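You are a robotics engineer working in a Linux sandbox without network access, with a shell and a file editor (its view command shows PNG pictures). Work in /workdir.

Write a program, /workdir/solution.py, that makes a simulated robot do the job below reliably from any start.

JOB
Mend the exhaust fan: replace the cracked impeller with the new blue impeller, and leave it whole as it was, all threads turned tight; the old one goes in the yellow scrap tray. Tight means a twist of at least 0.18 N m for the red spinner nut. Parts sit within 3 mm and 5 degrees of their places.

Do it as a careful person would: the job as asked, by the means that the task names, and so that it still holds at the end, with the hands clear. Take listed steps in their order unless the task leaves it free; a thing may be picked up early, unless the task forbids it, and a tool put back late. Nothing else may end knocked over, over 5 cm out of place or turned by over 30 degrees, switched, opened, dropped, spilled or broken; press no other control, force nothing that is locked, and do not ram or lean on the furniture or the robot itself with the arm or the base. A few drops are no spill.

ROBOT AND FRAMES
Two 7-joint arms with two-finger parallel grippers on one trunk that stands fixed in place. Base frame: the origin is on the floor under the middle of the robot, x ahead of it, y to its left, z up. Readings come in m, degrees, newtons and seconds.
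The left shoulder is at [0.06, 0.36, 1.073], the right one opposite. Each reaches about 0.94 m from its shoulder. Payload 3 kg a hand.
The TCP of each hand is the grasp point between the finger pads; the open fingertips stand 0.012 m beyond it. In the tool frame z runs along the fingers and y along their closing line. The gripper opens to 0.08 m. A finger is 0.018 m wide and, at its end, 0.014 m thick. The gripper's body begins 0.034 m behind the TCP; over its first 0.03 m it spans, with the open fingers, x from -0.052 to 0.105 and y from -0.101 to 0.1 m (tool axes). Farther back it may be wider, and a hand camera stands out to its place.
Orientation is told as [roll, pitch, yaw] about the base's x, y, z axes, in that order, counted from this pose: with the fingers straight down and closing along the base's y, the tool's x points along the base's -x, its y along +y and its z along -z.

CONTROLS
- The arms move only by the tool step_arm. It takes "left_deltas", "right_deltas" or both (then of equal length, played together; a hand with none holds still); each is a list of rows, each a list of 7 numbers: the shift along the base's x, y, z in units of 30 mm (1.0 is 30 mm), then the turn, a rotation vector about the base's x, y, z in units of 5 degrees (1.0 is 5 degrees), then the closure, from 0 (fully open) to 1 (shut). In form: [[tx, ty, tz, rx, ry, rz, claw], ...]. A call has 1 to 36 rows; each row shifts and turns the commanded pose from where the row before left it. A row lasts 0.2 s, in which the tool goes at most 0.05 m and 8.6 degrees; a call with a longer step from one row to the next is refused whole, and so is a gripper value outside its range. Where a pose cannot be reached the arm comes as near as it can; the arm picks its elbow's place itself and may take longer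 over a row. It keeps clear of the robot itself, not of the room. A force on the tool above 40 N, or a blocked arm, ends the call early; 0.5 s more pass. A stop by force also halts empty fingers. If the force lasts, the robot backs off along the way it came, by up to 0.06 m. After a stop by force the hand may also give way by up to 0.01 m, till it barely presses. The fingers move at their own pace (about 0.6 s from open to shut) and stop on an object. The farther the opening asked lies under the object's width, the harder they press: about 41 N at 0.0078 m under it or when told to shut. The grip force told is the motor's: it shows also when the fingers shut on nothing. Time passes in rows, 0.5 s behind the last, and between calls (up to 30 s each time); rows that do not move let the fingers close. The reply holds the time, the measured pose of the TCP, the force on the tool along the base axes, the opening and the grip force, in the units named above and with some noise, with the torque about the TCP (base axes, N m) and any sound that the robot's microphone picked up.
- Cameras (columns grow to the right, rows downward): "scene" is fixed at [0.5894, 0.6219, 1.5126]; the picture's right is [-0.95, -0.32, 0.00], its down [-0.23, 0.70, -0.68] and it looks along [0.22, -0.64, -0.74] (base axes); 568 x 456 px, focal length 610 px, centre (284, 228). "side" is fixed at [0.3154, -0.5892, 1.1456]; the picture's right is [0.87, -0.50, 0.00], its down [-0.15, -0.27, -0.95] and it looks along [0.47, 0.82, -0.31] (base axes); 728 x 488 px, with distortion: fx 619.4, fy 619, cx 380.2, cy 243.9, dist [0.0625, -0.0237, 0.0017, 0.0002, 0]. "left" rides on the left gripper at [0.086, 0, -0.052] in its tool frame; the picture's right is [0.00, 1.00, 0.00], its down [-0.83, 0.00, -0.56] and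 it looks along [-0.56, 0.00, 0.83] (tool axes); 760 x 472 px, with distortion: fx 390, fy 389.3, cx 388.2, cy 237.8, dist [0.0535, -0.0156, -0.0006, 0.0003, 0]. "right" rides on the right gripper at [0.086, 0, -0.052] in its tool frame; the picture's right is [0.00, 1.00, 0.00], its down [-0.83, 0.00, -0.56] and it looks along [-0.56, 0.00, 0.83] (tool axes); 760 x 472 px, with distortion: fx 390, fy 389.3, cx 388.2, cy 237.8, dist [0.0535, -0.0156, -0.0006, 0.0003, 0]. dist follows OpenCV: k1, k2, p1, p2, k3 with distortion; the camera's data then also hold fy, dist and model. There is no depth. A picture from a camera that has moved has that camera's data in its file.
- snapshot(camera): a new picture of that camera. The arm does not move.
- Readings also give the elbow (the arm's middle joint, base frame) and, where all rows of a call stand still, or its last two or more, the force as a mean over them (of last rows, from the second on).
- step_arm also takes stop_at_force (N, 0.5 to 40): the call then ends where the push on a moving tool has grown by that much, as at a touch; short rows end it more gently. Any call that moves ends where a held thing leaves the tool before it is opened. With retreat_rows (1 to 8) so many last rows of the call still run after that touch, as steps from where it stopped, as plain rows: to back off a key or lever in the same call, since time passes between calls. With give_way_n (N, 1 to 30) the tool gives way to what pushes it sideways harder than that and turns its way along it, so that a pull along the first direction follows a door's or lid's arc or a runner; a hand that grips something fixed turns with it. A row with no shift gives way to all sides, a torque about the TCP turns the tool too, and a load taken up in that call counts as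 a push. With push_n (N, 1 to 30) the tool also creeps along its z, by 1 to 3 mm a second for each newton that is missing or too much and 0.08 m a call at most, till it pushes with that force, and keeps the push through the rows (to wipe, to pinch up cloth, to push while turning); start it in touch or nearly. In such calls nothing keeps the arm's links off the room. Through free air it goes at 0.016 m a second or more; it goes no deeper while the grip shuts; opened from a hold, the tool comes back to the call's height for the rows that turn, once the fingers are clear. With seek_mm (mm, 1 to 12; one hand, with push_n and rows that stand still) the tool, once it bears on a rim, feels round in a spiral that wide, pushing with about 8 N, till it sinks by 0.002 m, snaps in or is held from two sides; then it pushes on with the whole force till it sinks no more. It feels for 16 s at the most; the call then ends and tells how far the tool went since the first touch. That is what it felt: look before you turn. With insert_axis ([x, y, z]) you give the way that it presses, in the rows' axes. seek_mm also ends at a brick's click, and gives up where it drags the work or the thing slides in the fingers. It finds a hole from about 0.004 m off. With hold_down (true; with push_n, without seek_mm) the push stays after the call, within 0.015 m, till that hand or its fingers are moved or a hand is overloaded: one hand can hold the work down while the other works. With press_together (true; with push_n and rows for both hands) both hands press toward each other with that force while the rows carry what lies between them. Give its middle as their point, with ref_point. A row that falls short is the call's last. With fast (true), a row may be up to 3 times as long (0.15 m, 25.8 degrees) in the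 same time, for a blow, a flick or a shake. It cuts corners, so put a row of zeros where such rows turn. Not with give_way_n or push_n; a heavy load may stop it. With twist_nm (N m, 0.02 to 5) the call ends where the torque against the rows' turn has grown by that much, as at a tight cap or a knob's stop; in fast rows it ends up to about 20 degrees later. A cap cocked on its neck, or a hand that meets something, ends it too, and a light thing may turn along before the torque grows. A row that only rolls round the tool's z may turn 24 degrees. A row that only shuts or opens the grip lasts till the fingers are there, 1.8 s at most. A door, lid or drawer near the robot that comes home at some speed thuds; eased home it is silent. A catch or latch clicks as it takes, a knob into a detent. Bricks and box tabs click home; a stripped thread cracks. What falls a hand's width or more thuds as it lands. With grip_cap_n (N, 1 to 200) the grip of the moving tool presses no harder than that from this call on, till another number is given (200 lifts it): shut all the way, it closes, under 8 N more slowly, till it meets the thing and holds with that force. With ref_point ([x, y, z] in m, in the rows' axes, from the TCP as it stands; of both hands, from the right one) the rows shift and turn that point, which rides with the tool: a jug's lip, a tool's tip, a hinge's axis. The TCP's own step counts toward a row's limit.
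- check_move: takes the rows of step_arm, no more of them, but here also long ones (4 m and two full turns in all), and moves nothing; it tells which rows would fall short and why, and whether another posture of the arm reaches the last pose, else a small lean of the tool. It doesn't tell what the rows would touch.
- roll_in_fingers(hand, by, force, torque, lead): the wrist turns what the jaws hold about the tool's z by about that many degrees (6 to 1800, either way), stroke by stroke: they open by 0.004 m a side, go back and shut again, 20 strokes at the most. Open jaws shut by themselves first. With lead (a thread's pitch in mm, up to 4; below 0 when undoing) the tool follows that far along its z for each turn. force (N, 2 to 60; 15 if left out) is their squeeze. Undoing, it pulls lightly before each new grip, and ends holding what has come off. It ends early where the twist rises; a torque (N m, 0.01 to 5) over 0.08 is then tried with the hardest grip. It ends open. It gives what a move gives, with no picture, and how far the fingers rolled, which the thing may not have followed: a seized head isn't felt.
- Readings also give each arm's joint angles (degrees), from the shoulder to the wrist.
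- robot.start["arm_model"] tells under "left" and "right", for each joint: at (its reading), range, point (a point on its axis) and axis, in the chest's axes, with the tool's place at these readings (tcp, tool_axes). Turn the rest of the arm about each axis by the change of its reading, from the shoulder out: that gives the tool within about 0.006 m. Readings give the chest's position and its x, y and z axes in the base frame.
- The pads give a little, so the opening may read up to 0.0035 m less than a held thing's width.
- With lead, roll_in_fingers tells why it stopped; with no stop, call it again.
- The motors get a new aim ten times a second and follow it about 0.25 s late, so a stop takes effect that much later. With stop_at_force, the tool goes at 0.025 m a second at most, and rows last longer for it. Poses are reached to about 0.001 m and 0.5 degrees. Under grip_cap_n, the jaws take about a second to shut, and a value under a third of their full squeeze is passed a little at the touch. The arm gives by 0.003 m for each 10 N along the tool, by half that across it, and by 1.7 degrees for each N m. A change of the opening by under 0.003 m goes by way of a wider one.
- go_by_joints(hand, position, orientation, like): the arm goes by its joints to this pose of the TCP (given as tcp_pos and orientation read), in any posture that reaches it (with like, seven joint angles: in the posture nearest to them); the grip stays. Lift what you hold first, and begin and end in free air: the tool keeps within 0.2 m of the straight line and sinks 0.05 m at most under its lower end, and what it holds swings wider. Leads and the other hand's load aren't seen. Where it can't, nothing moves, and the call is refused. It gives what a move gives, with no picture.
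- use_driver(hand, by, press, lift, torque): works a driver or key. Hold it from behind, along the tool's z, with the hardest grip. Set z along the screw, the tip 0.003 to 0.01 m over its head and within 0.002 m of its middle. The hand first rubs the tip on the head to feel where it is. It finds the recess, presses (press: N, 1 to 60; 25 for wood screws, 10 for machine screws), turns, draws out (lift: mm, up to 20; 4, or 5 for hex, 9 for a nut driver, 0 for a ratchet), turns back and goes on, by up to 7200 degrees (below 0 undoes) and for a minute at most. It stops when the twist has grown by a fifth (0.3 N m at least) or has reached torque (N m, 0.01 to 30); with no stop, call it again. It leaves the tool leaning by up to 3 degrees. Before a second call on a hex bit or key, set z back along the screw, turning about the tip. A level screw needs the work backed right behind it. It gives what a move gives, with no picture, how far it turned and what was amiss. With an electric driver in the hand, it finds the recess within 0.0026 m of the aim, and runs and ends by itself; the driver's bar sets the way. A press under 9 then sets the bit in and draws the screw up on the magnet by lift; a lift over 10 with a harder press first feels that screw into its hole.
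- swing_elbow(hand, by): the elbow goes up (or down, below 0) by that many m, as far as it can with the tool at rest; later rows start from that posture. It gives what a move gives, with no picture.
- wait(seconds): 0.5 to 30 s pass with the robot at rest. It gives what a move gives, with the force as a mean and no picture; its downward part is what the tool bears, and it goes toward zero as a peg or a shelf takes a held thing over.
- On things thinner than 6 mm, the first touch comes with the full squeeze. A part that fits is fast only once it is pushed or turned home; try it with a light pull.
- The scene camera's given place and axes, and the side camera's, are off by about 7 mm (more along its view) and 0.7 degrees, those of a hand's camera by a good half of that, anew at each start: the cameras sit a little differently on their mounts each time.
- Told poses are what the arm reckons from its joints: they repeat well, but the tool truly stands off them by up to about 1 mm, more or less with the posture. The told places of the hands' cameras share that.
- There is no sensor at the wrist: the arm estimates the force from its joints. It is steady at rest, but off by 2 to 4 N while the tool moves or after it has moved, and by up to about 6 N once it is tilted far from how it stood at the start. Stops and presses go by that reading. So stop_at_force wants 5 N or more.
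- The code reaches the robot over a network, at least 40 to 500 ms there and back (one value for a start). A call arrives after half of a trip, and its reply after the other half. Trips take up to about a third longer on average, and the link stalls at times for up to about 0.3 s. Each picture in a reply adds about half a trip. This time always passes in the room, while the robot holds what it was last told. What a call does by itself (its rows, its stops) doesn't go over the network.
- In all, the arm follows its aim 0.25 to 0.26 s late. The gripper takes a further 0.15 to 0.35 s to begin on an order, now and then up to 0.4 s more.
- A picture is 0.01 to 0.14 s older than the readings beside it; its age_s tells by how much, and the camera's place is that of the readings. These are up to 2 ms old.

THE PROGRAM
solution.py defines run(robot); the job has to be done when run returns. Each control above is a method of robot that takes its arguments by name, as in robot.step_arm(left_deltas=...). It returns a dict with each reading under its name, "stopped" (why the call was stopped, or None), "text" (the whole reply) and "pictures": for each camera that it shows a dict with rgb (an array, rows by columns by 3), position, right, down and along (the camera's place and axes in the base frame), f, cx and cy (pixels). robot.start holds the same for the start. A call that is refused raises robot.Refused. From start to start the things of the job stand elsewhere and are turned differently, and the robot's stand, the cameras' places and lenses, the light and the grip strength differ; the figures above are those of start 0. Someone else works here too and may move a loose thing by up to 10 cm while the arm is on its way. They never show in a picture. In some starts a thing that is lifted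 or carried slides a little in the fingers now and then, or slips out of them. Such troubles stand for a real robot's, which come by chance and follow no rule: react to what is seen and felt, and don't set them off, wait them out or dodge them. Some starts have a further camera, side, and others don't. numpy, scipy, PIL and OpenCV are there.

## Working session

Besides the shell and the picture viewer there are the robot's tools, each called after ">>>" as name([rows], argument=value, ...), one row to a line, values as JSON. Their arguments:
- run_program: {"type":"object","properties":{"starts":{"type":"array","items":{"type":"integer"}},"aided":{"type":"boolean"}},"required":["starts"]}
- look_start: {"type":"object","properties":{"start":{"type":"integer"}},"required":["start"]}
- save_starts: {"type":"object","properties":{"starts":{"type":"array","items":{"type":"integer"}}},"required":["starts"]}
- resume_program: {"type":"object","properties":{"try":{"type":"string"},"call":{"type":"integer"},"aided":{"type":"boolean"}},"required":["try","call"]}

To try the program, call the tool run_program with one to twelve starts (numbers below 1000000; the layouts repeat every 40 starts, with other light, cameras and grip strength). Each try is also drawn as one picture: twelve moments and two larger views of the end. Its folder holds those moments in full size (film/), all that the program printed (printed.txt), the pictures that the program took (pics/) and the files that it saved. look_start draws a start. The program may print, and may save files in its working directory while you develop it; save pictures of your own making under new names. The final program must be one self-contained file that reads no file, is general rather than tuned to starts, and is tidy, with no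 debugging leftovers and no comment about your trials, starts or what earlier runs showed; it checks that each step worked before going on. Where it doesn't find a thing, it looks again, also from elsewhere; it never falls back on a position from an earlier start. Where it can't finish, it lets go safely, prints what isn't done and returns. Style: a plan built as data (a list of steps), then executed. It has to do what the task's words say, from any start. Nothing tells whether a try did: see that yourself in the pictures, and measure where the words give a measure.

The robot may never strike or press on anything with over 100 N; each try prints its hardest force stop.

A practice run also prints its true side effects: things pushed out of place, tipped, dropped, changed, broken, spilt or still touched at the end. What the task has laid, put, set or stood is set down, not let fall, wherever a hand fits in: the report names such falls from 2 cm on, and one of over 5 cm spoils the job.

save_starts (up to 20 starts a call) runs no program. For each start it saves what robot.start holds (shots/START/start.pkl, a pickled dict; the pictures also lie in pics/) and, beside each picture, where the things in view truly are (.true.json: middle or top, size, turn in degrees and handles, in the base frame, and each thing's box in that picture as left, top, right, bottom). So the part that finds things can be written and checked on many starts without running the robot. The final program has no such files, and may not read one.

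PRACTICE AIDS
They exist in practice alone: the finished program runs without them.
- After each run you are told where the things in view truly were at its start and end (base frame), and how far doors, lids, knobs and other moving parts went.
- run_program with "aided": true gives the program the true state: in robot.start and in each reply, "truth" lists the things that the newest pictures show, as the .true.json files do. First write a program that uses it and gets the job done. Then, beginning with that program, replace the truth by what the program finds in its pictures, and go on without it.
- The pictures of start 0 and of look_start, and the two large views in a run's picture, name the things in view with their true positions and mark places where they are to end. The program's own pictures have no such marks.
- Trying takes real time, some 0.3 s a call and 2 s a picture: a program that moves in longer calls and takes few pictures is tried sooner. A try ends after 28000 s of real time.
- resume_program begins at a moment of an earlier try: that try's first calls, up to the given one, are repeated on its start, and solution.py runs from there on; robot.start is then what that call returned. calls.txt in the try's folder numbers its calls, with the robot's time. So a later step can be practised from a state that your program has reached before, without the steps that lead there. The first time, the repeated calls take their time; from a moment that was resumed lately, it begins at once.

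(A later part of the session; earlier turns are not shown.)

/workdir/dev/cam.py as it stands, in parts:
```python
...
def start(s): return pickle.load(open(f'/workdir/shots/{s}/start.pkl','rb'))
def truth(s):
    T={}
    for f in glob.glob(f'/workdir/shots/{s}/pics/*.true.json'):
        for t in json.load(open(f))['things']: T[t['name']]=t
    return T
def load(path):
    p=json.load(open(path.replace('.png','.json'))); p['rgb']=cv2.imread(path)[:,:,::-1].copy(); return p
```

View /workdir/pics/a.png

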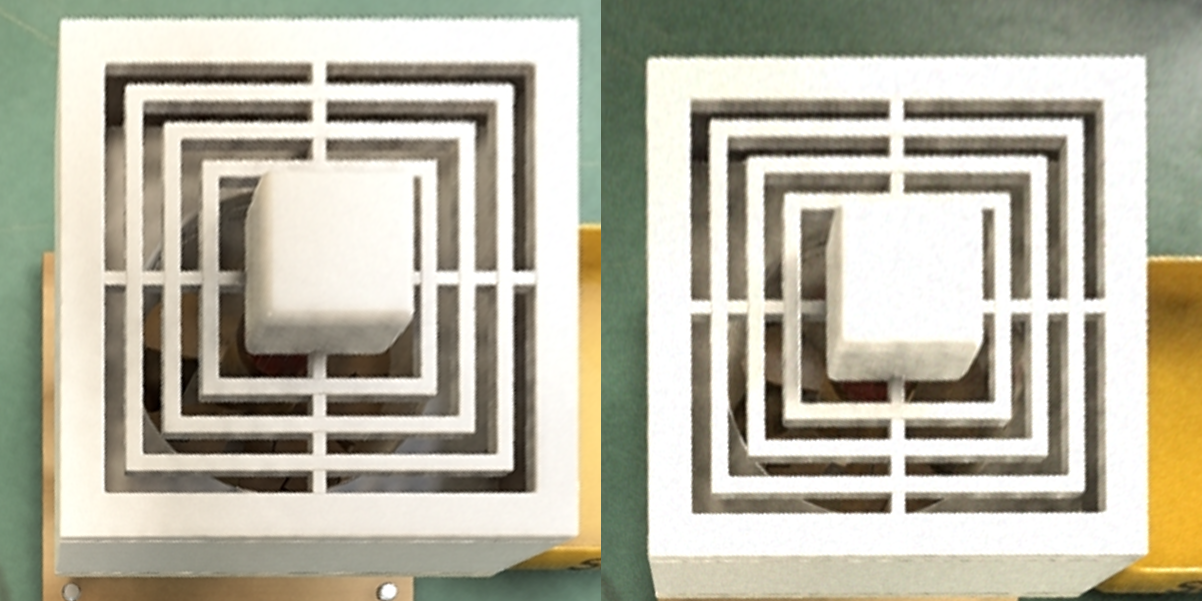

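```bash
cd /workdir; mkdir -p src; cat > src/10_head.py <<'E'
"""Mends the exhaust fan: grille off, spinner nut off, old impeller into the scrap tray,
new impeller onto the shaft, nut tight, grille on.  Lengths are in m, angles in degrees."""
from collections import namedtuple
from functools import partial

import cv2
import numpy as np
from scipy.ndimage import map_coordinates
from scipy.optimize import least_squares
from scipy.spatial.transform import Rotation

UP = np.array([0.0, 0.0, 1.0])

# The parts.  Heights marked "under" are counted down from the face of the fitted grille.
GRILLE_HALF = 0.075
GRILLE_BARS = ((0.030, 0.034), (0.041, 0.045), (0.052, 0.056), (0.062, GRILLE_HALF))
GRILLE_DEPTH = 0.0325
KNOB_WIDTH, KNOB_HEIGHT = 0.042, 0.012
NUT_WIDTH, NUT_HEIGHT, NUT_PITCH = 0.026, 0.019, 0.001
HUB_WIDTH, HUB_HEIGHT, BORE_RADIUS, BLADE_RADIUS = 0.031, 0.032, 0.0033, 0.047
TRAY_HALF, TRAY_HEIGHT, TRAY_FLOOR = 0.065, 0.025, 0.004
SHAFT_UNDER, FLANGE_UNDER, HUB_UNDER, TABLE_UNDER = 0.0185, 0.0255, 0.0265, 0.0925
FLANGE_CORNER = 0.052
TIGHT_NM = 0.18


class Trouble(Exception):
    """A step did not work out; it may be tried again."""


def turn_z(angle):
    return Rotation.from_euler("z", angle, degrees=True).as_matrix()


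def wrap(angle, period=360.0):
    return (angle + period / 2) % period - period / 2


def level(heading):
    return turn_z(heading)[:, 0]


def at_height(point, z):
    return np.array([point[0], point[1], z])


def apart(a, b):
    return float(np.hypot(a[0] - b[0], a[1] - b[1]))

E
cat > src/20_view.py <<'E'

# ---------------------------------------------------------------------------- pictures

class View:
    """A picture and its camera; `mount` corrects the told camera pose (shift, turn; camera axes)."""

    def __init__(self, picture, mount=np.zeros(6)):
        self.picture = picture
        self.rgb = picture["rgb"]
        u, _, vt = np.linalg.svd(np.array([picture[k] for k in ("right", "down", "along")], float))
        self.eye = np.asarray(picture["position"], float) + mount[:3] @ (u @ vt)
        self.axes = Rotation.from_rotvec(mount[3:]).as_matrix() @ u @ vt
        self.lens = np.array([[picture["f"], 0, picture["cx"]],
                              [0, picture.get("fy", picture["f"]), picture["cy"]], [0, 0, 1]], float)
        self.dist = np.array(picture.get("dist", np.zeros(5)), float)

    def pixels(self, points):
        """Where points of the room fall in the picture; far outside it for those not ahead."""
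        q = (np.asarray(points, float) - self.eye) @ self.axes.T
        depth = np.maximum(q[..., 2], 1e-6)
        x, y = np.clip(q[..., 0] / depth, -1.5, 1.5), np.clip(q[..., 1] / depth, -1.5, 1.5)
        k1, k2, p1, p2, k3 = self.dist
        r2 = x * x + y * y
        swell = 1 + r2 * (k1 + r2 * (k2 + r2 * k3))
        bent = np.stack([x * swell + 2 * p1 * x * y + p2 * (r2 + 2 * x * x),
                         y * swell + p1 * (r2 + 2 * y * y) + 2 * p2 * x * y], -1)
        return bent * np.diag(self.lens)[:2] + self.lens[:2, 2]

    def inside(self, pixels, margin=2):
        rows, columns = self.rgb.shape[:2]
        return np.all((pixels >= margin) & (pixels <= np.array([columns, rows]) - 1 - margin), axis=-1)

    def rays(self, pixels):
        flat = cv2.undistortPoints(np.array(pixels, float).reshape(-1, 1, 2), self.lens, self.dist)[:, 0]
        return np.c_[flat, np.ones(len(flat))] @ self.axes

    def on_level(self, pixels, z):
        rays = self.rays(pixels)
        return self.eye + rays * (z - self.eye[2]) / rays[:, 2:]

    def plan(self, centre, half, cell):
        """The level plane through `centre` seen from above: colours, what is in view, the cells' places."""
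        steps = np.arange(-round(half / cell), round(half / cell) + 1) * cell
        places = np.stack(np.meshgrid(steps, steps, [0.0], indexing="ij"), -1)[:, :, 0] + centre
        pixels = self.pixels(places).astype(np.float32)
        colours = cv2.remap(self.rgb, pixels[..., 0], pixels[..., 1], cv2.INTER_LINEAR,
                            borderMode=cv2.BORDER_REPLICATE)
        return colours.astype(np.float32), self.inside(pixels), places


def blur(image, sigma):
    return cv2.GaussianBlur(image.astype(np.float32), (0, 0), sigma)


Pose = namedtuple("Pose", "pos axes")


def yaw_of(pose):
    return float(np.degrees(np.arctan2(pose.axes[1, 0], pose.axes[0, 0])))


def tilt_of(pose):
    return float(np.degrees(np.arccos(min(1.0, pose.axes[2, 2]))))


def placed(pose, points):
    return points @ pose.axes.T + pose.pos


def nudged(pose, change):
    return Pose(pose.pos + change[:3], Rotation.from_rotvec(change[3:]).as_matrix() @ pose.axes)

E
cat > src/30_grille.py <<'E'

def louvre_pattern(yaw, cell):
    """The grille's face drawn from above, 1 where it is solid."""
    fine, cells = 4, 2 * round(GRILLE_HALF / cell) + 1
    steps = (np.arange(cells * fine) - (cells * fine - 1) / 2) * cell / fine
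    ring = np.abs(np.stack(np.meshgrid(steps, steps, indexing="ij"), -1) @ turn_z(yaw)[:2, :2]).max(-1)
    solid = ring < GRILLE_BARS[0][1]
    for inner, outer in GRILLE_BARS:
        solid |= (ring > inner) & (ring < outer)
    return cv2.resize(solid.astype(np.float32), (cells, cells), interpolation=cv2.INTER_AREA)


def spot_grille(view, centre, half, cell=0.0015):
    """The best match of the louvre pattern on the level of `centre`: its score and pose."""
    def stripes(image):
        band = blur(image, 0.001 / cell) - blur(image, 0.004 / cell)
        return band / np.sqrt(blur(band ** 2, 0.008 / cell) + 0.002 * image.max() ** 2 + 1e-9)

    colours, seen, places = view.plan(centre, half, cell)
    image = stripes(colours.mean(-1)) * seen
    best = (0.0, None)
    for yaw in range(-45, 45, 5):
        pattern = stripes(louvre_pattern(yaw, cell))
        match = cv2.filter2D(image, -1, pattern / np.sum(pattern ** 2), borderType=cv2.BORDER_CONSTANT)
        peak = np.unravel_index(match.argmax(), match.shape)
        if match[peak] > best[0]:
            best = (float(match[peak]), Pose(places[peak], turn_z(yaw)))
    return best


def louvre_edges():
    """Points on the edges of the grille's face, each with the direction from solid to open."""
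    points, normals = [], []
    for side in (turn_z(a) for a in (0, 90, 180, 270)):
        for bar in GRILLE_BARS:
            for radius, sign in zip(bar, (-1, 1)):
                for along in np.arange(0.007, radius - 0.004, 0.004):
                    points += [side @ [radius, along, 0], side @ [radius, -along, 0]]
                    normals += [side[:, 0] * sign] * 2
    return np.array(points), np.array(normals)


def fit_grille(view, pose):
    """Fits the face's edges to the picture, starting at `pose`: the share of them found, and the pose."""
    grey = blur(view.rgb.mean(-1), 0.7)
    points, normals = louvre_edges()
    share = 0.0
    for span in (0.004, 0.003, 0.002, 0.0012, 0.0012):
        offsets = np.linspace(-span, span, 33)
        lines = view.pixels(placed(pose, points[:, None] + normals[:, None] * offsets[:, None]))
        shown = view.inside(lines).all(1)
        drop = -np.gradient(map_coordinates(grey, [lines[..., 1], lines[..., 0]], order=1), offsets, axis=1)
        strongest = drop.max(1, keepdims=True)
        weights = np.maximum(drop - 0.75 * strongest, 0) + 1e-9
        where = weights @ offsets / weights.sum(1)
        found = shown & (strongest[:, 0] > 8000) & (np.abs(where) < 0.85 * span)
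        if found.sum() < 60:
            return 0.0, pose
        marks = view.pixels(placed(pose, points + normals * where[:, None]))[found]
        rays, inner, across = view.rays(marks), points[found], normals[found]

        def misses(change):
            trial = nudged(pose, change)
            eye, ways = (view.eye - trial.pos) @ trial.axes, rays @ trial.axes
            return 1000 * np.sum((eye - ways * eye[2] / ways[:, 2:] - inner) * across, 1)

        fit = least_squares(misses, np.zeros(6), loss="cauchy", f_scale=span * 200, x_scale=[1] * 3 + [15] * 3)
        pose = nudged(pose, fit.x)
        share = float(np.sum(np.abs(fit.fun) < 0.6) / shown.sum())
    return share, pose


def measure_grille(view, near, half):
    """The pose of the grille's face within `half` of a place, or None."""
    _, guess = spot_grille(view, near, half + GRILLE_HALF, 0.001)
    if guess is None:
        return None
    share, pose = fit_grille(view, guess)
    return pose if share > 0.45 else None


def calibrate(sightings):
    """From views of the resting grille with its fitted poses: the camera's mount, the grille's true pose."""
    corners = np.array([[x, y, 0] for x in (-0.05, 0.05) for y in (-0.05, 0.05)])
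    first = sightings[0][1]
    seen = [view.pixels(placed(Pose(pose.pos, pose.axes @ turn_z(90 * round((yaw_of(first) - yaw_of(pose)) / 90))),
                               corners)) for view, pose in sightings]

    def misses(x):
        face = placed(Pose(x[6:9], turn_z(x[9])), corners)
        errors = [View(view.picture, x[:6]).pixels(face) - marks for (view, _), marks in zip(sightings, seen)]
        return np.r_[np.ravel(errors), x[:3] / 0.006, x[3:6] / 0.01]

    fit = least_squares(misses, np.r_[np.zeros(6), first.pos, yaw_of(first)], x_scale=[1] * 3 + [5] * 3 + [1] * 3 + [500])
    if np.abs(fit.fun[:-6]).max() > 5:
        raise Trouble("the views of the grille do not agree")
    return fit.x[:6], Pose(fit.x[6:9], turn_z(wrap(fit.x[9], 90)))

E
cat > /tmp/a.py <<'E'
import sys,time; sys.path.insert(0,'dev')
import cam,pickle,glob
exec(''.join(open(f).read() for f in ['src/10_head.py','src/20_view.py','src/30_grille.py']))
np.set_printoptions(precision=1,suppress=True)
for s in range(12):
    T=cam.truth(s); g=np.array(T['white grille']['centre']); g[2]=0.8325
    for h in('left','right'):
        S=[];sh=[]
        t=time.time()
        for i in range(3):
            v=View(pickle.load(open(f'runs/014_start{s}/{h[0].upper()}{i}.pkl','rb'))['pictures'][h])
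            sc,p=spot_grille(v,g+[0.01,0.01,0],0.11,0.001); share,p=fit_grille(v,p); S.append((v,p)); sh.append(f'{sc:.2f}/{share:.2f}')
        m,p=calibrate(S)
        e=[(fit_grille(View(v.picture,m),p)[1].pos-p.pos)*1000 for v,_ in S]
        print(s,h[0],sh,'err',(p.pos-g)*1000,round(yaw_of(p),2),'m',m[:3]*1000,np.degrees(m[3:]),'res',np.abs(e).max(0),round(time.time()-t,1))
E
python /tmp/a.py
```

```text
0 l ['0.81/0.69', '0.84/0.70', '0.84/0.71'] err [-0.3 -0.2  0.8] 0.06 m [ 3.8 -0.9 -0.7] [ 0.2 -0.1  0. ] res [0.1 0.1 0.2] 2.2
0 r ['0.64/0.74', '0.64/0.66', '0.64/0.70'] err [-0.2 -0.9  4.1] -0.14 m [-0.5  2.1  2.2] [ 0.  -0.1 -0.1] res [0.1 0.2 0.1] 2.0
1 l ['0.30/0.68', '0.33/0.68', '0.29/0.72'] err [ 0.6 -0.6 -8.1] 0.32 m [0.9 0.8 0.4] [-0.1 -0.1 -0.1] res [0.1 0.1 0.3] 2.0Traceback (most recent call last):
  File "/tmp/a.py", line 13, in <module>
    m,p=calibrate(S)
        ~~~~~~~~~^^^
  File "<string>", line 217, in calibrate
Trouble: the views of the grille do not agree
```

```bash
cd /workdir; cat > /tmp/a.py <<'E'
import sys,time; sys.path.insert(0,'dev')
import cam,pickle,glob
exec(''.join(open(f).read() for f in ['src/10_head.py','src/20_view.py','src/30_grille.py']))
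np.set_printoptions(precision=1,suppress=True)
ims=[]
for s,h in ((1,'right'),):
    T=cam.truth(s); g=np.array(T['white grille']['centre']); g[2]=0.8325
    for i in range(3):
        v=View(pickle.load(open(f'runs/014_start{s}/{h[0].upper()}{i}.pkl','rb'))['pictures'][h])
        for dz in(-0.012,-0.006,0,0.006,0.012):
            sc,p=spot_grille(v,g+[0.01,0.01,dz],0.11,0.001); share,q=fit_grille(v,p); print(i,dz,round(sc,2),(p.pos-g)*1000,yaw_of(p),round(share,2),(q.pos-g)*1000,round(yaw_of(q),1),round(tilt_of(q),1))
        im=v.rgb.copy(); sc,p=spot_grille(v,g+[0.01,0.01,0],0.11,0.001); share,q=fit_grille(v,p)
        for u in v.pixels(placed(q,louvre_edges()[0])): cv2.circle(im,tuple(np.round(u).astype(int)),0,(255,0,0),1)
        ims.append(im[60:420,170:590])
cv2.imwrite('pics/a.png',np.hstack(ims)[:,:,::-1])
E
python /tmp/a.py
```

```text
0 -0.012 0.81 [  9.  -6. -12.] 0.0 0.72 [  8.2  -5.9 -10.5] -0.2 0.3
0 -0.006 0.65 [ 4. -4. -6.] 0.0 0.72 [  8.2  -5.9 -10.5] -0.2 0.3
0 0 0.2 [14. 12.  0.] 0.0 0.36 [11.5 12.9  2.5] -0.2 0.4
0 0.006 0.43 [-11.  -5.   6.] 0.0 0.36 [-12.4  -4.9   8.1] -0.1 0.4
0 0.012 0.43 [-16.  -4.  12.] 0.0 0.36 [-12.4  -4.9   8.1] -0.1 0.4
1 -0.012 0.79 [ 11.   3. -12.] 0.0 0.71 [  9.8   2.4 -10. ] -0.0 0.4
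1 -0.006 0.61 [ 6.  1. -6.] 0.0 0.71 [  9.8   2.4 -10. ] -0.0 0.4
1 0 0.26 [16. 13.  0.] 0.0 0.33 [14.2 12.1  1.8] -0.1 0.3
1 0.006 0.43 [-8. -9.  6.] 0.0 0.32 [-8.1 -9.4  5.7] -0.4 0.7
1 0.012 0.4 [-14.   0.  12.] 0.0 0.32 [-8.3  1.3  5.8] 0.8 0.9
2 -0.012 0.77 [  5.  11. -12.] 0.0 0.65 [  4.3  10.4 -10.9] -0.1 0.1
2 -0.006 0.59 [ 3.  6. -6.] 0.0 0.65 [  4.3  10.4 -10.9] -0.1 0.1
2 0 0.26 [-12.  15.   0.] 0.0 0.31 [-12.5  13.4   2.2] -0.1 0.4
2 0.006 0.44 [  5. -10.   6.] 0.0 0.33 [  6.1 -11.3   7.4] -0.1 0.3
2 0.012 0.43 [  5. -15.  12.] 0.0 0.32 [  6.1 -11.3   7.4] -0.1 0.3
```

View /workdir/pics/a.png

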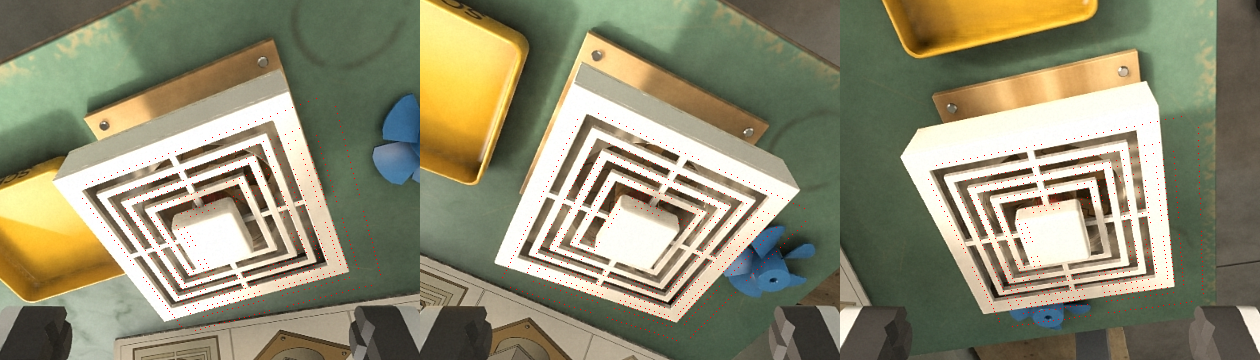

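```bash
cd /workdir; python - <<'E'
s=open('src/30_grille.py').read()
a=s.index('def louvre_pattern'); b=s.index('def louvre_edges')
new='''def stripes(image, cell):
    """The detail of an image at the louvres' scale, with its contrast evened out."""
    band = blur(image, 0.001 / cell) - blur(image, 0.004 / cell)
    return band / np.sqrt(blur(band ** 2, 0.008 / cell) + 0.002 * image.max() ** 2 + 1e-9)


@lru_cache(maxsize=None)
def louvre_pattern(yaw, cell):
    """The stripes of the grille's face seen from above, as a matched filter."""
    fine, cells = 4, 2 * round(GRILLE_HALF / cell) + 1
    steps = (np.arange(cells * fine) - (cells * fine - 1) / 2) * cell / fine
    ring = np.abs(np.stack(np.meshgrid(steps, steps, indexing="ij"), -1) @ turn_z(yaw)[:2, :2]).max(-1)
    solid = ring < GRILLE_BARS[0][1]
    for inner, outer in GRILLE_BARS:
        solid |= (ring > inner) & (ring < outer)
    pattern = stripes(cv2.resize(solid.astype(np.float32), (cells, cells), interpolation=cv2.INTER_AREA), cell)
    return pattern / np.sum(pattern ** 2)


def spot_grille(view, near, half, rise, cell=0.0015):
    """The best match of the louvres within `half` of a place and `rise` of its height: score and pose."""
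    best = (0.0, None)
    step = max(0.003, 0.03 * (view.eye[2] - near[2]))
    for lift in np.arange(-round(rise / step), round(rise / step) + 1) * step:
        colours, seen, places = view.plan(near + lift * UP, half + GRILLE_HALF, cell)
        image = stripes(colours.mean(-1), cell) * seen
        for yaw in range(-45, 45, 5):
            match = cv2.filter2D(image, -1, louvre_pattern(yaw, cell), borderType=cv2.BORDER_CONSTANT)
            peak = np.unravel_index(match.argmax(), match.shape)
            if match[peak] > best[0]:
                best = (float(match[peak]), Pose(places[peak], turn_z(yaw)))
    return best


'''
s=s[:a]+new+s[b:]
a=s.index('def measure_grille'); b=s.index('def calibrate')
s=s[:a]+'''def measure_grille(view, near, half, rise):
    """The pose of the grille's face near a place, or None."""
    _, guess = spot_grille(view, near, half, rise)
    if guess is None:
        return None
    share, pose = fit_grille(view, guess)
    return pose if share > 0.5 else None


'''+s[b:]
open('src/30_grille.py','w').write(s)
s=open('src/10_head.py').read().replace('import partial','import lru_cache, partial'); open('src/10_head.py','w').write(s)
E
cat > /tmp/a.py <<'E'
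import sys,time; sys.path.insert(0,'dev')
import cam,pickle,glob
exec(''.join(open(f).read() for f in ['src/10_head.py','src/20_view.py','src/30_grille.py']))
np.set_printoptions(precision=1,suppress=True)
def one(s):
    T=cam.truth(s); g=np.array(T['white grille']['centre']); g[2]=0.8325; out=[]
    for h in('left','right'):
        S=[];sh=[]
        t=time.time()
        for i in range(3):
            v=View(pickle.load(open(f'runs/014_start{s}/{h[0].upper()}{i}.pkl','rb'))['pictures'][h])
            sc,p=spot_grille(v,g+[0.01,0.01,0],0.05,0.025); share,p=fit_grille(v,p); S.append((v,p)); sh.append(f'{sc:.2f}/{share:.2f}')
        m,p=calibrate(S)
        e=[(fit_grille(View(v.picture,m),p)[1].pos-p.pos)*1000 for v,_ in S]
        out.append(f"{s} {h[0]} {' '.join(sh)} err {(p.pos-g)*1000} {yaw_of(p):.2f} m {m[:3]*1000} {np.degrees(m[3:])} res {np.abs(e).max():.1f} {time.time()-t:.1f}")
    return '\n'.join(out)
def two(s):
    T=cam.truth(s); g=np.array(T['white grille']['centre']); g[2]=0.8325; out=str(s)
    t=time.time()
    for n,pic in cam.start(s)['pictures'].items():
        sc,p=spot_grille(View(pic),np.array([0.7,0,0.83]),0.3,0.03,0.002)
        out+=f' | {n} {sc:.2f} {apart(p.pos,g)*1000:.0f}'
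    return out+f' {time.time()-t:.1f}'
from multiprocessing import Pool
cv2.setNumThreads(1)
with Pool(4) as P:
    print('\n'.join(P.map(one,range(12)))); print('\n'.join(P.map(two,range(40))))
E
nproc; python /tmp/a.py
```

```text
2
0 l 0.72/0.69 0.78/0.70 0.77/0.71 err [-0.3 -0.2  0.8] 0.06 m [ 3.8 -0.9 -0.7] [ 0.2 -0.1  0. ] res 0.2 4.2
0 r 0.78/0.74 0.74/0.66 0.75/0.70 err [-0.2 -0.9  4.1] -0.14 m [-0.5  2.1  2.2] [ 0.  -0.1 -0.1] res 0.2 3.5
1 l 0.72/0.68 0.72/0.68 0.72/0.72 err [ 0.6 -0.6 -8.1] 0.32 m [0.9 0.8 0.4] [-0.1 -0.1 -0.1] res 0.3 3.7
1 r 0.77/0.72 0.73/0.71 0.71/0.66 err [-0.5  0.3 -9.9] -0.04 m [ 2.1 -8.7 -6.4] [ 0.1 -0.1 -0. ] res 0.5 3.4
2 l 0.69/0.66 0.70/0.70 0.73/0.71 err [ 0.8 -0.8 -2.3] 0.11 m [ 0.  -1.3 -1.5] [ 0.3 -0.1 -0.1] res 0.3 3.4
2 r 0.79/0.73 0.78/0.70 0.68/0.60 err [-0.6 -0.3 -5.9] -0.05 m [0.9 3.7 2.6] [0.1 0.1 0.1] res 0.3 3.9
3 l 0.70/0.70 0.74/0.73 0.73/0.76 err [-0.8 -0.1  6.9] 0.01 m [ 0.8 -2.9 -2. ] [ 0.  -0.1 -0. ] res 0.4 3.4
3 r 0.70/0.73 0.65/0.67 0.69/0.72 err [ 1.1 -0.9  2. ] -0.29 m [-1.4 -1.1 -0.1] [ 0.1  0.  -0. ] res 0.4 3.3
4 l 0.71/0.68 0.71/0.74 0.72/0.74 err [-1.  -0.8  3.6] -0.56 m [-0.5  2.4  1.8] [0.2 0.1 0. ] res 0.3 3.7
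4 r 0.76/0.71 0.70/0.64 0.71/0.65 err [ 0.8 -1.7 -1.4] -0.10 m [-0.7  0.5  0.6] [ 0.1 -0.2 -0.2] res 0.3 3.5
5 l 0.75/0.66 0.75/0.71 0.74/0.72 err [0.5 0.8 1. ] 0.40 m [-0.7  3.6  1.5] [ 0.  -0.1 -0.1] res 0.3 3.7
5 r 0.78/0.70 0.74/0.69 0.71/0.68 err [-0.8  0.6  0.3] 0.22 m [0.4 0.5 0.5] [0.1 0.1 0.1] res 0.5 3.6
6 l 0.77/0.68 0.76/0.71 0.78/0.75 err [-0.9 -0.9 -1.3] 0.19 m [-4.3 -0.3 -0.2] [ 0.1 -0.  -0.2] res 0.1 3.7
6 r 0.73/0.72 0.73/0.68 0.69/0.71 err [-0.  -2.   1.1] 0.00 m [ 0.  -3.4 -3. ] [-0.1  0.1  0. ] res 0.1 3.7
7 l 0.71/0.65 0.75/0.70 0.72/0.71 err [ 0.2 -0.8  0.7] 0.06 m [-3.6 -4.9 -3.1] [-0.   0.3  0.1] res 0.2 3.8
7 r 0.75/0.72 0.71/0.66 0.72/0.69 err [1.4 0.4 6.2] 0.46 m [-0.4  7.8  5.5] [ 0.2 -0.  -0. ] res 0.5 3.7
8 l 0.75/0.68 0.77/0.71 0.75/0.74 err [-0.  -0.8  1.2] -0.12 m [-5.9  0.9  0.5] [0.1 0.3 0. ] res 0.1 3.9
8 r 0.79/0.74 0.73/0.67 0.71/0.62 err [0.1 0.4 0.4] -0.05 m [0.8 2.2 0.7] [ 0.2 -0.2 -0.1] res 0.2 3.0
9 l 0.71/0.66 0.72/0.70 0.69/0.70 err [-0.1  0.4 -3.5] 0.38 m [-2.2 -1.5 -1.4] [-0.2 -0.1 -0.1] res 0.2 3.7
9 r 0.75/0.70 0.71/0.66 0.68/0.57 err [-0.4 -1.5 -2.8] -0.49 m [ 6.  -0.5 -0.6] [ 0.3 -0.   0.2] res 0.5 2.8
10 l 0.69/0.70 0.74/0.72 0.74/0.71 err [ 0.  -0.3  6.7] -0.13 m [2.1 4.3 3.4] [0.1 0.2 0.2] res 0.1 3.6
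10 r 0.77/0.70 0.70/0.63 0.74/0.69 err [ 0.2 -1.3  0.4] 0.06 m [-1.6  3.3  2.2] [0.1 0.3 0.1] res 0.2 2.6
11 l 0.76/0.66 0.73/0.70 0.78/0.72 err [-0.3 -1.   1.5] 0.04 m [1.6 1.4 0.6] [ 0.2 -0.1  0. ] res 0.3 3.9
11 r 0.75/0.70 0.74/0.66 0.71/0.69 err [1.  0.6 1.2] -0.51 m [4.4 3.2 2.2] [ 0.1 -0.3 -0. ] res 0.4 2.3
0 | scene 0.51 16 | right 0.45 6 | left 0.69 6 | side 0.50 7 16.3
1 | scene 0.61 6 | right 0.60 10 | left 0.61 5 | side 0.26 26 17.7
2 | scene 0.63 16 | right 0.59 10 | left 0.60 2 | side 0.66 9 16.0
3 | scene 0.61 10 | right 0.58 6 | left 0.50 5 | side 0.61 5 13.5
4 | scene 0.57 5 | right 0.56 4 | left 0.53 9 | side 0.54 7 17.0
5 | scene 0.69 7 | right 0.56 4 | left 0.60 9 | side 0.47 10 18.2
6 | scene 0.58 7 | right 0.58 6 | left 0.48 4 | side 0.45 26 13.3
7 | scene 0.58 7 | right 0.29 11 | left 0.45 10 | side 0.59 3 18.1
8 | scene 0.59 17 | right 0.60 4 | left 0.59 4 | side 0.45 20 14.4
9 | scene 0.55 16 | right 0.38 10 | left 0.53 5 | side 0.58 6 14.3
10 | scene 0.54 19 | right 0.43 9 | left 0.65 7 | side 0.64 6 16.8
11 | scene 0.64 10 | right 0.43 6 | left 0.57 6 | side 0.42 12 18.4
12 | scene 0.63 5 | right 0.63 4 | left 0.64 5 | side 0.46 12 13.7
13 | scene 0.56 14 | right 0.48 8 | left 0.58 5 | side 0.55 9 21.9
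14 | scene 0.58 10 | right 0.56 6 | left 0.70 4 | side 0.46 18 17.7
15 | scene 0.61 14 | right 0.67 2 | left 0.66 4 | side 0.55 15 17.0
16 | scene 0.63 14 | right 0.49 9 | left 0.55 4 | side 0.45 5 20.8
17 | scene 0.55 14 | right 0.38 4 | left 0.61 4 | side 0.53 13 16.5
18 | scene 0.42 12 | right 0.33 6 | left 0.61 6 | side 0.65 10 17.3
19 | scene 0.66 12 | right 0.53 8 | left 0.61 6 | side 0.59 4 22.0
20 | scene 0.58 29 | right 0.61 2 | left 0.69 2 | side 0.54 15 14.8
21 | scene 0.54 9 | right 0.55 5 | left 0.51 6 | side 0.38 16 20.0
22 | scene 0.61 14 | right 0.64 3 | left 0.55 5 | side 0.49 24 16.9
23 | scene 0.58 8 | right 0.53 12 | left 0.65 6 | side 0.58 6 15.8
24 | scene 0.65 16 | right 0.57 1 | left 0.65 7 | side 0.40 7 16.8
25 | scene 0.58 10 | right 0.41 5 | left 0.58 2 | side 0.48 21 17.2
26 | scene 0.53 14 | right 0.63 4 | left 0.59 2 | side 0.55 12 17.0
27 | scene 0.59 10 | right 0.42 3 | left 0.57 6 | side 0.47 6 17.7
28 | scene 0.60 12 | right 0.43 8 | left 0.49 1 | side 0.40 10 14.6
29 | scene 0.18 32 | right 0.58 13 | left 0.57 8 | side 0.51 21 15.0
30 | scene 0.64 9 | right 0.52 5 | left 0.63 4 | side 0.50 14 16.3
31 | scene 0.65 15 | right 0.30 1 | left 0.62 5 | side 0.53 13 16.0
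32 | scene 0.58 13 | right 0.61 4 | left 0.52 2 | side 0.62 5 15.2
33 | scene 0.57 26 | right 0.58 2 | left 0.64 7 | side 0.41 4 15.2
34 | scene 0.70 8 | right 0.63 2 | left 0.63 1 | side 0.45 13 17.1
35 | scene 0.56 9 | right 0.45 8 | left 0.59 5 | side 0.42 10 16.8
36 | scene 0.62 12 | right 0.57 4 | left 0.61 5 | side 0.53 7 10.3
37 | scene 0.62 8 | right 0.50 2 | left 0.35 1 | side 0.60 10 7.4
38 | scene 0.61 8 | right 0.57 9 | left 0.61 5 | side 0.58 5 7.1
39 | scene 0.65 4 | right 0.61 5 | left 0.34 7 | side 0.51 16 11.0
```

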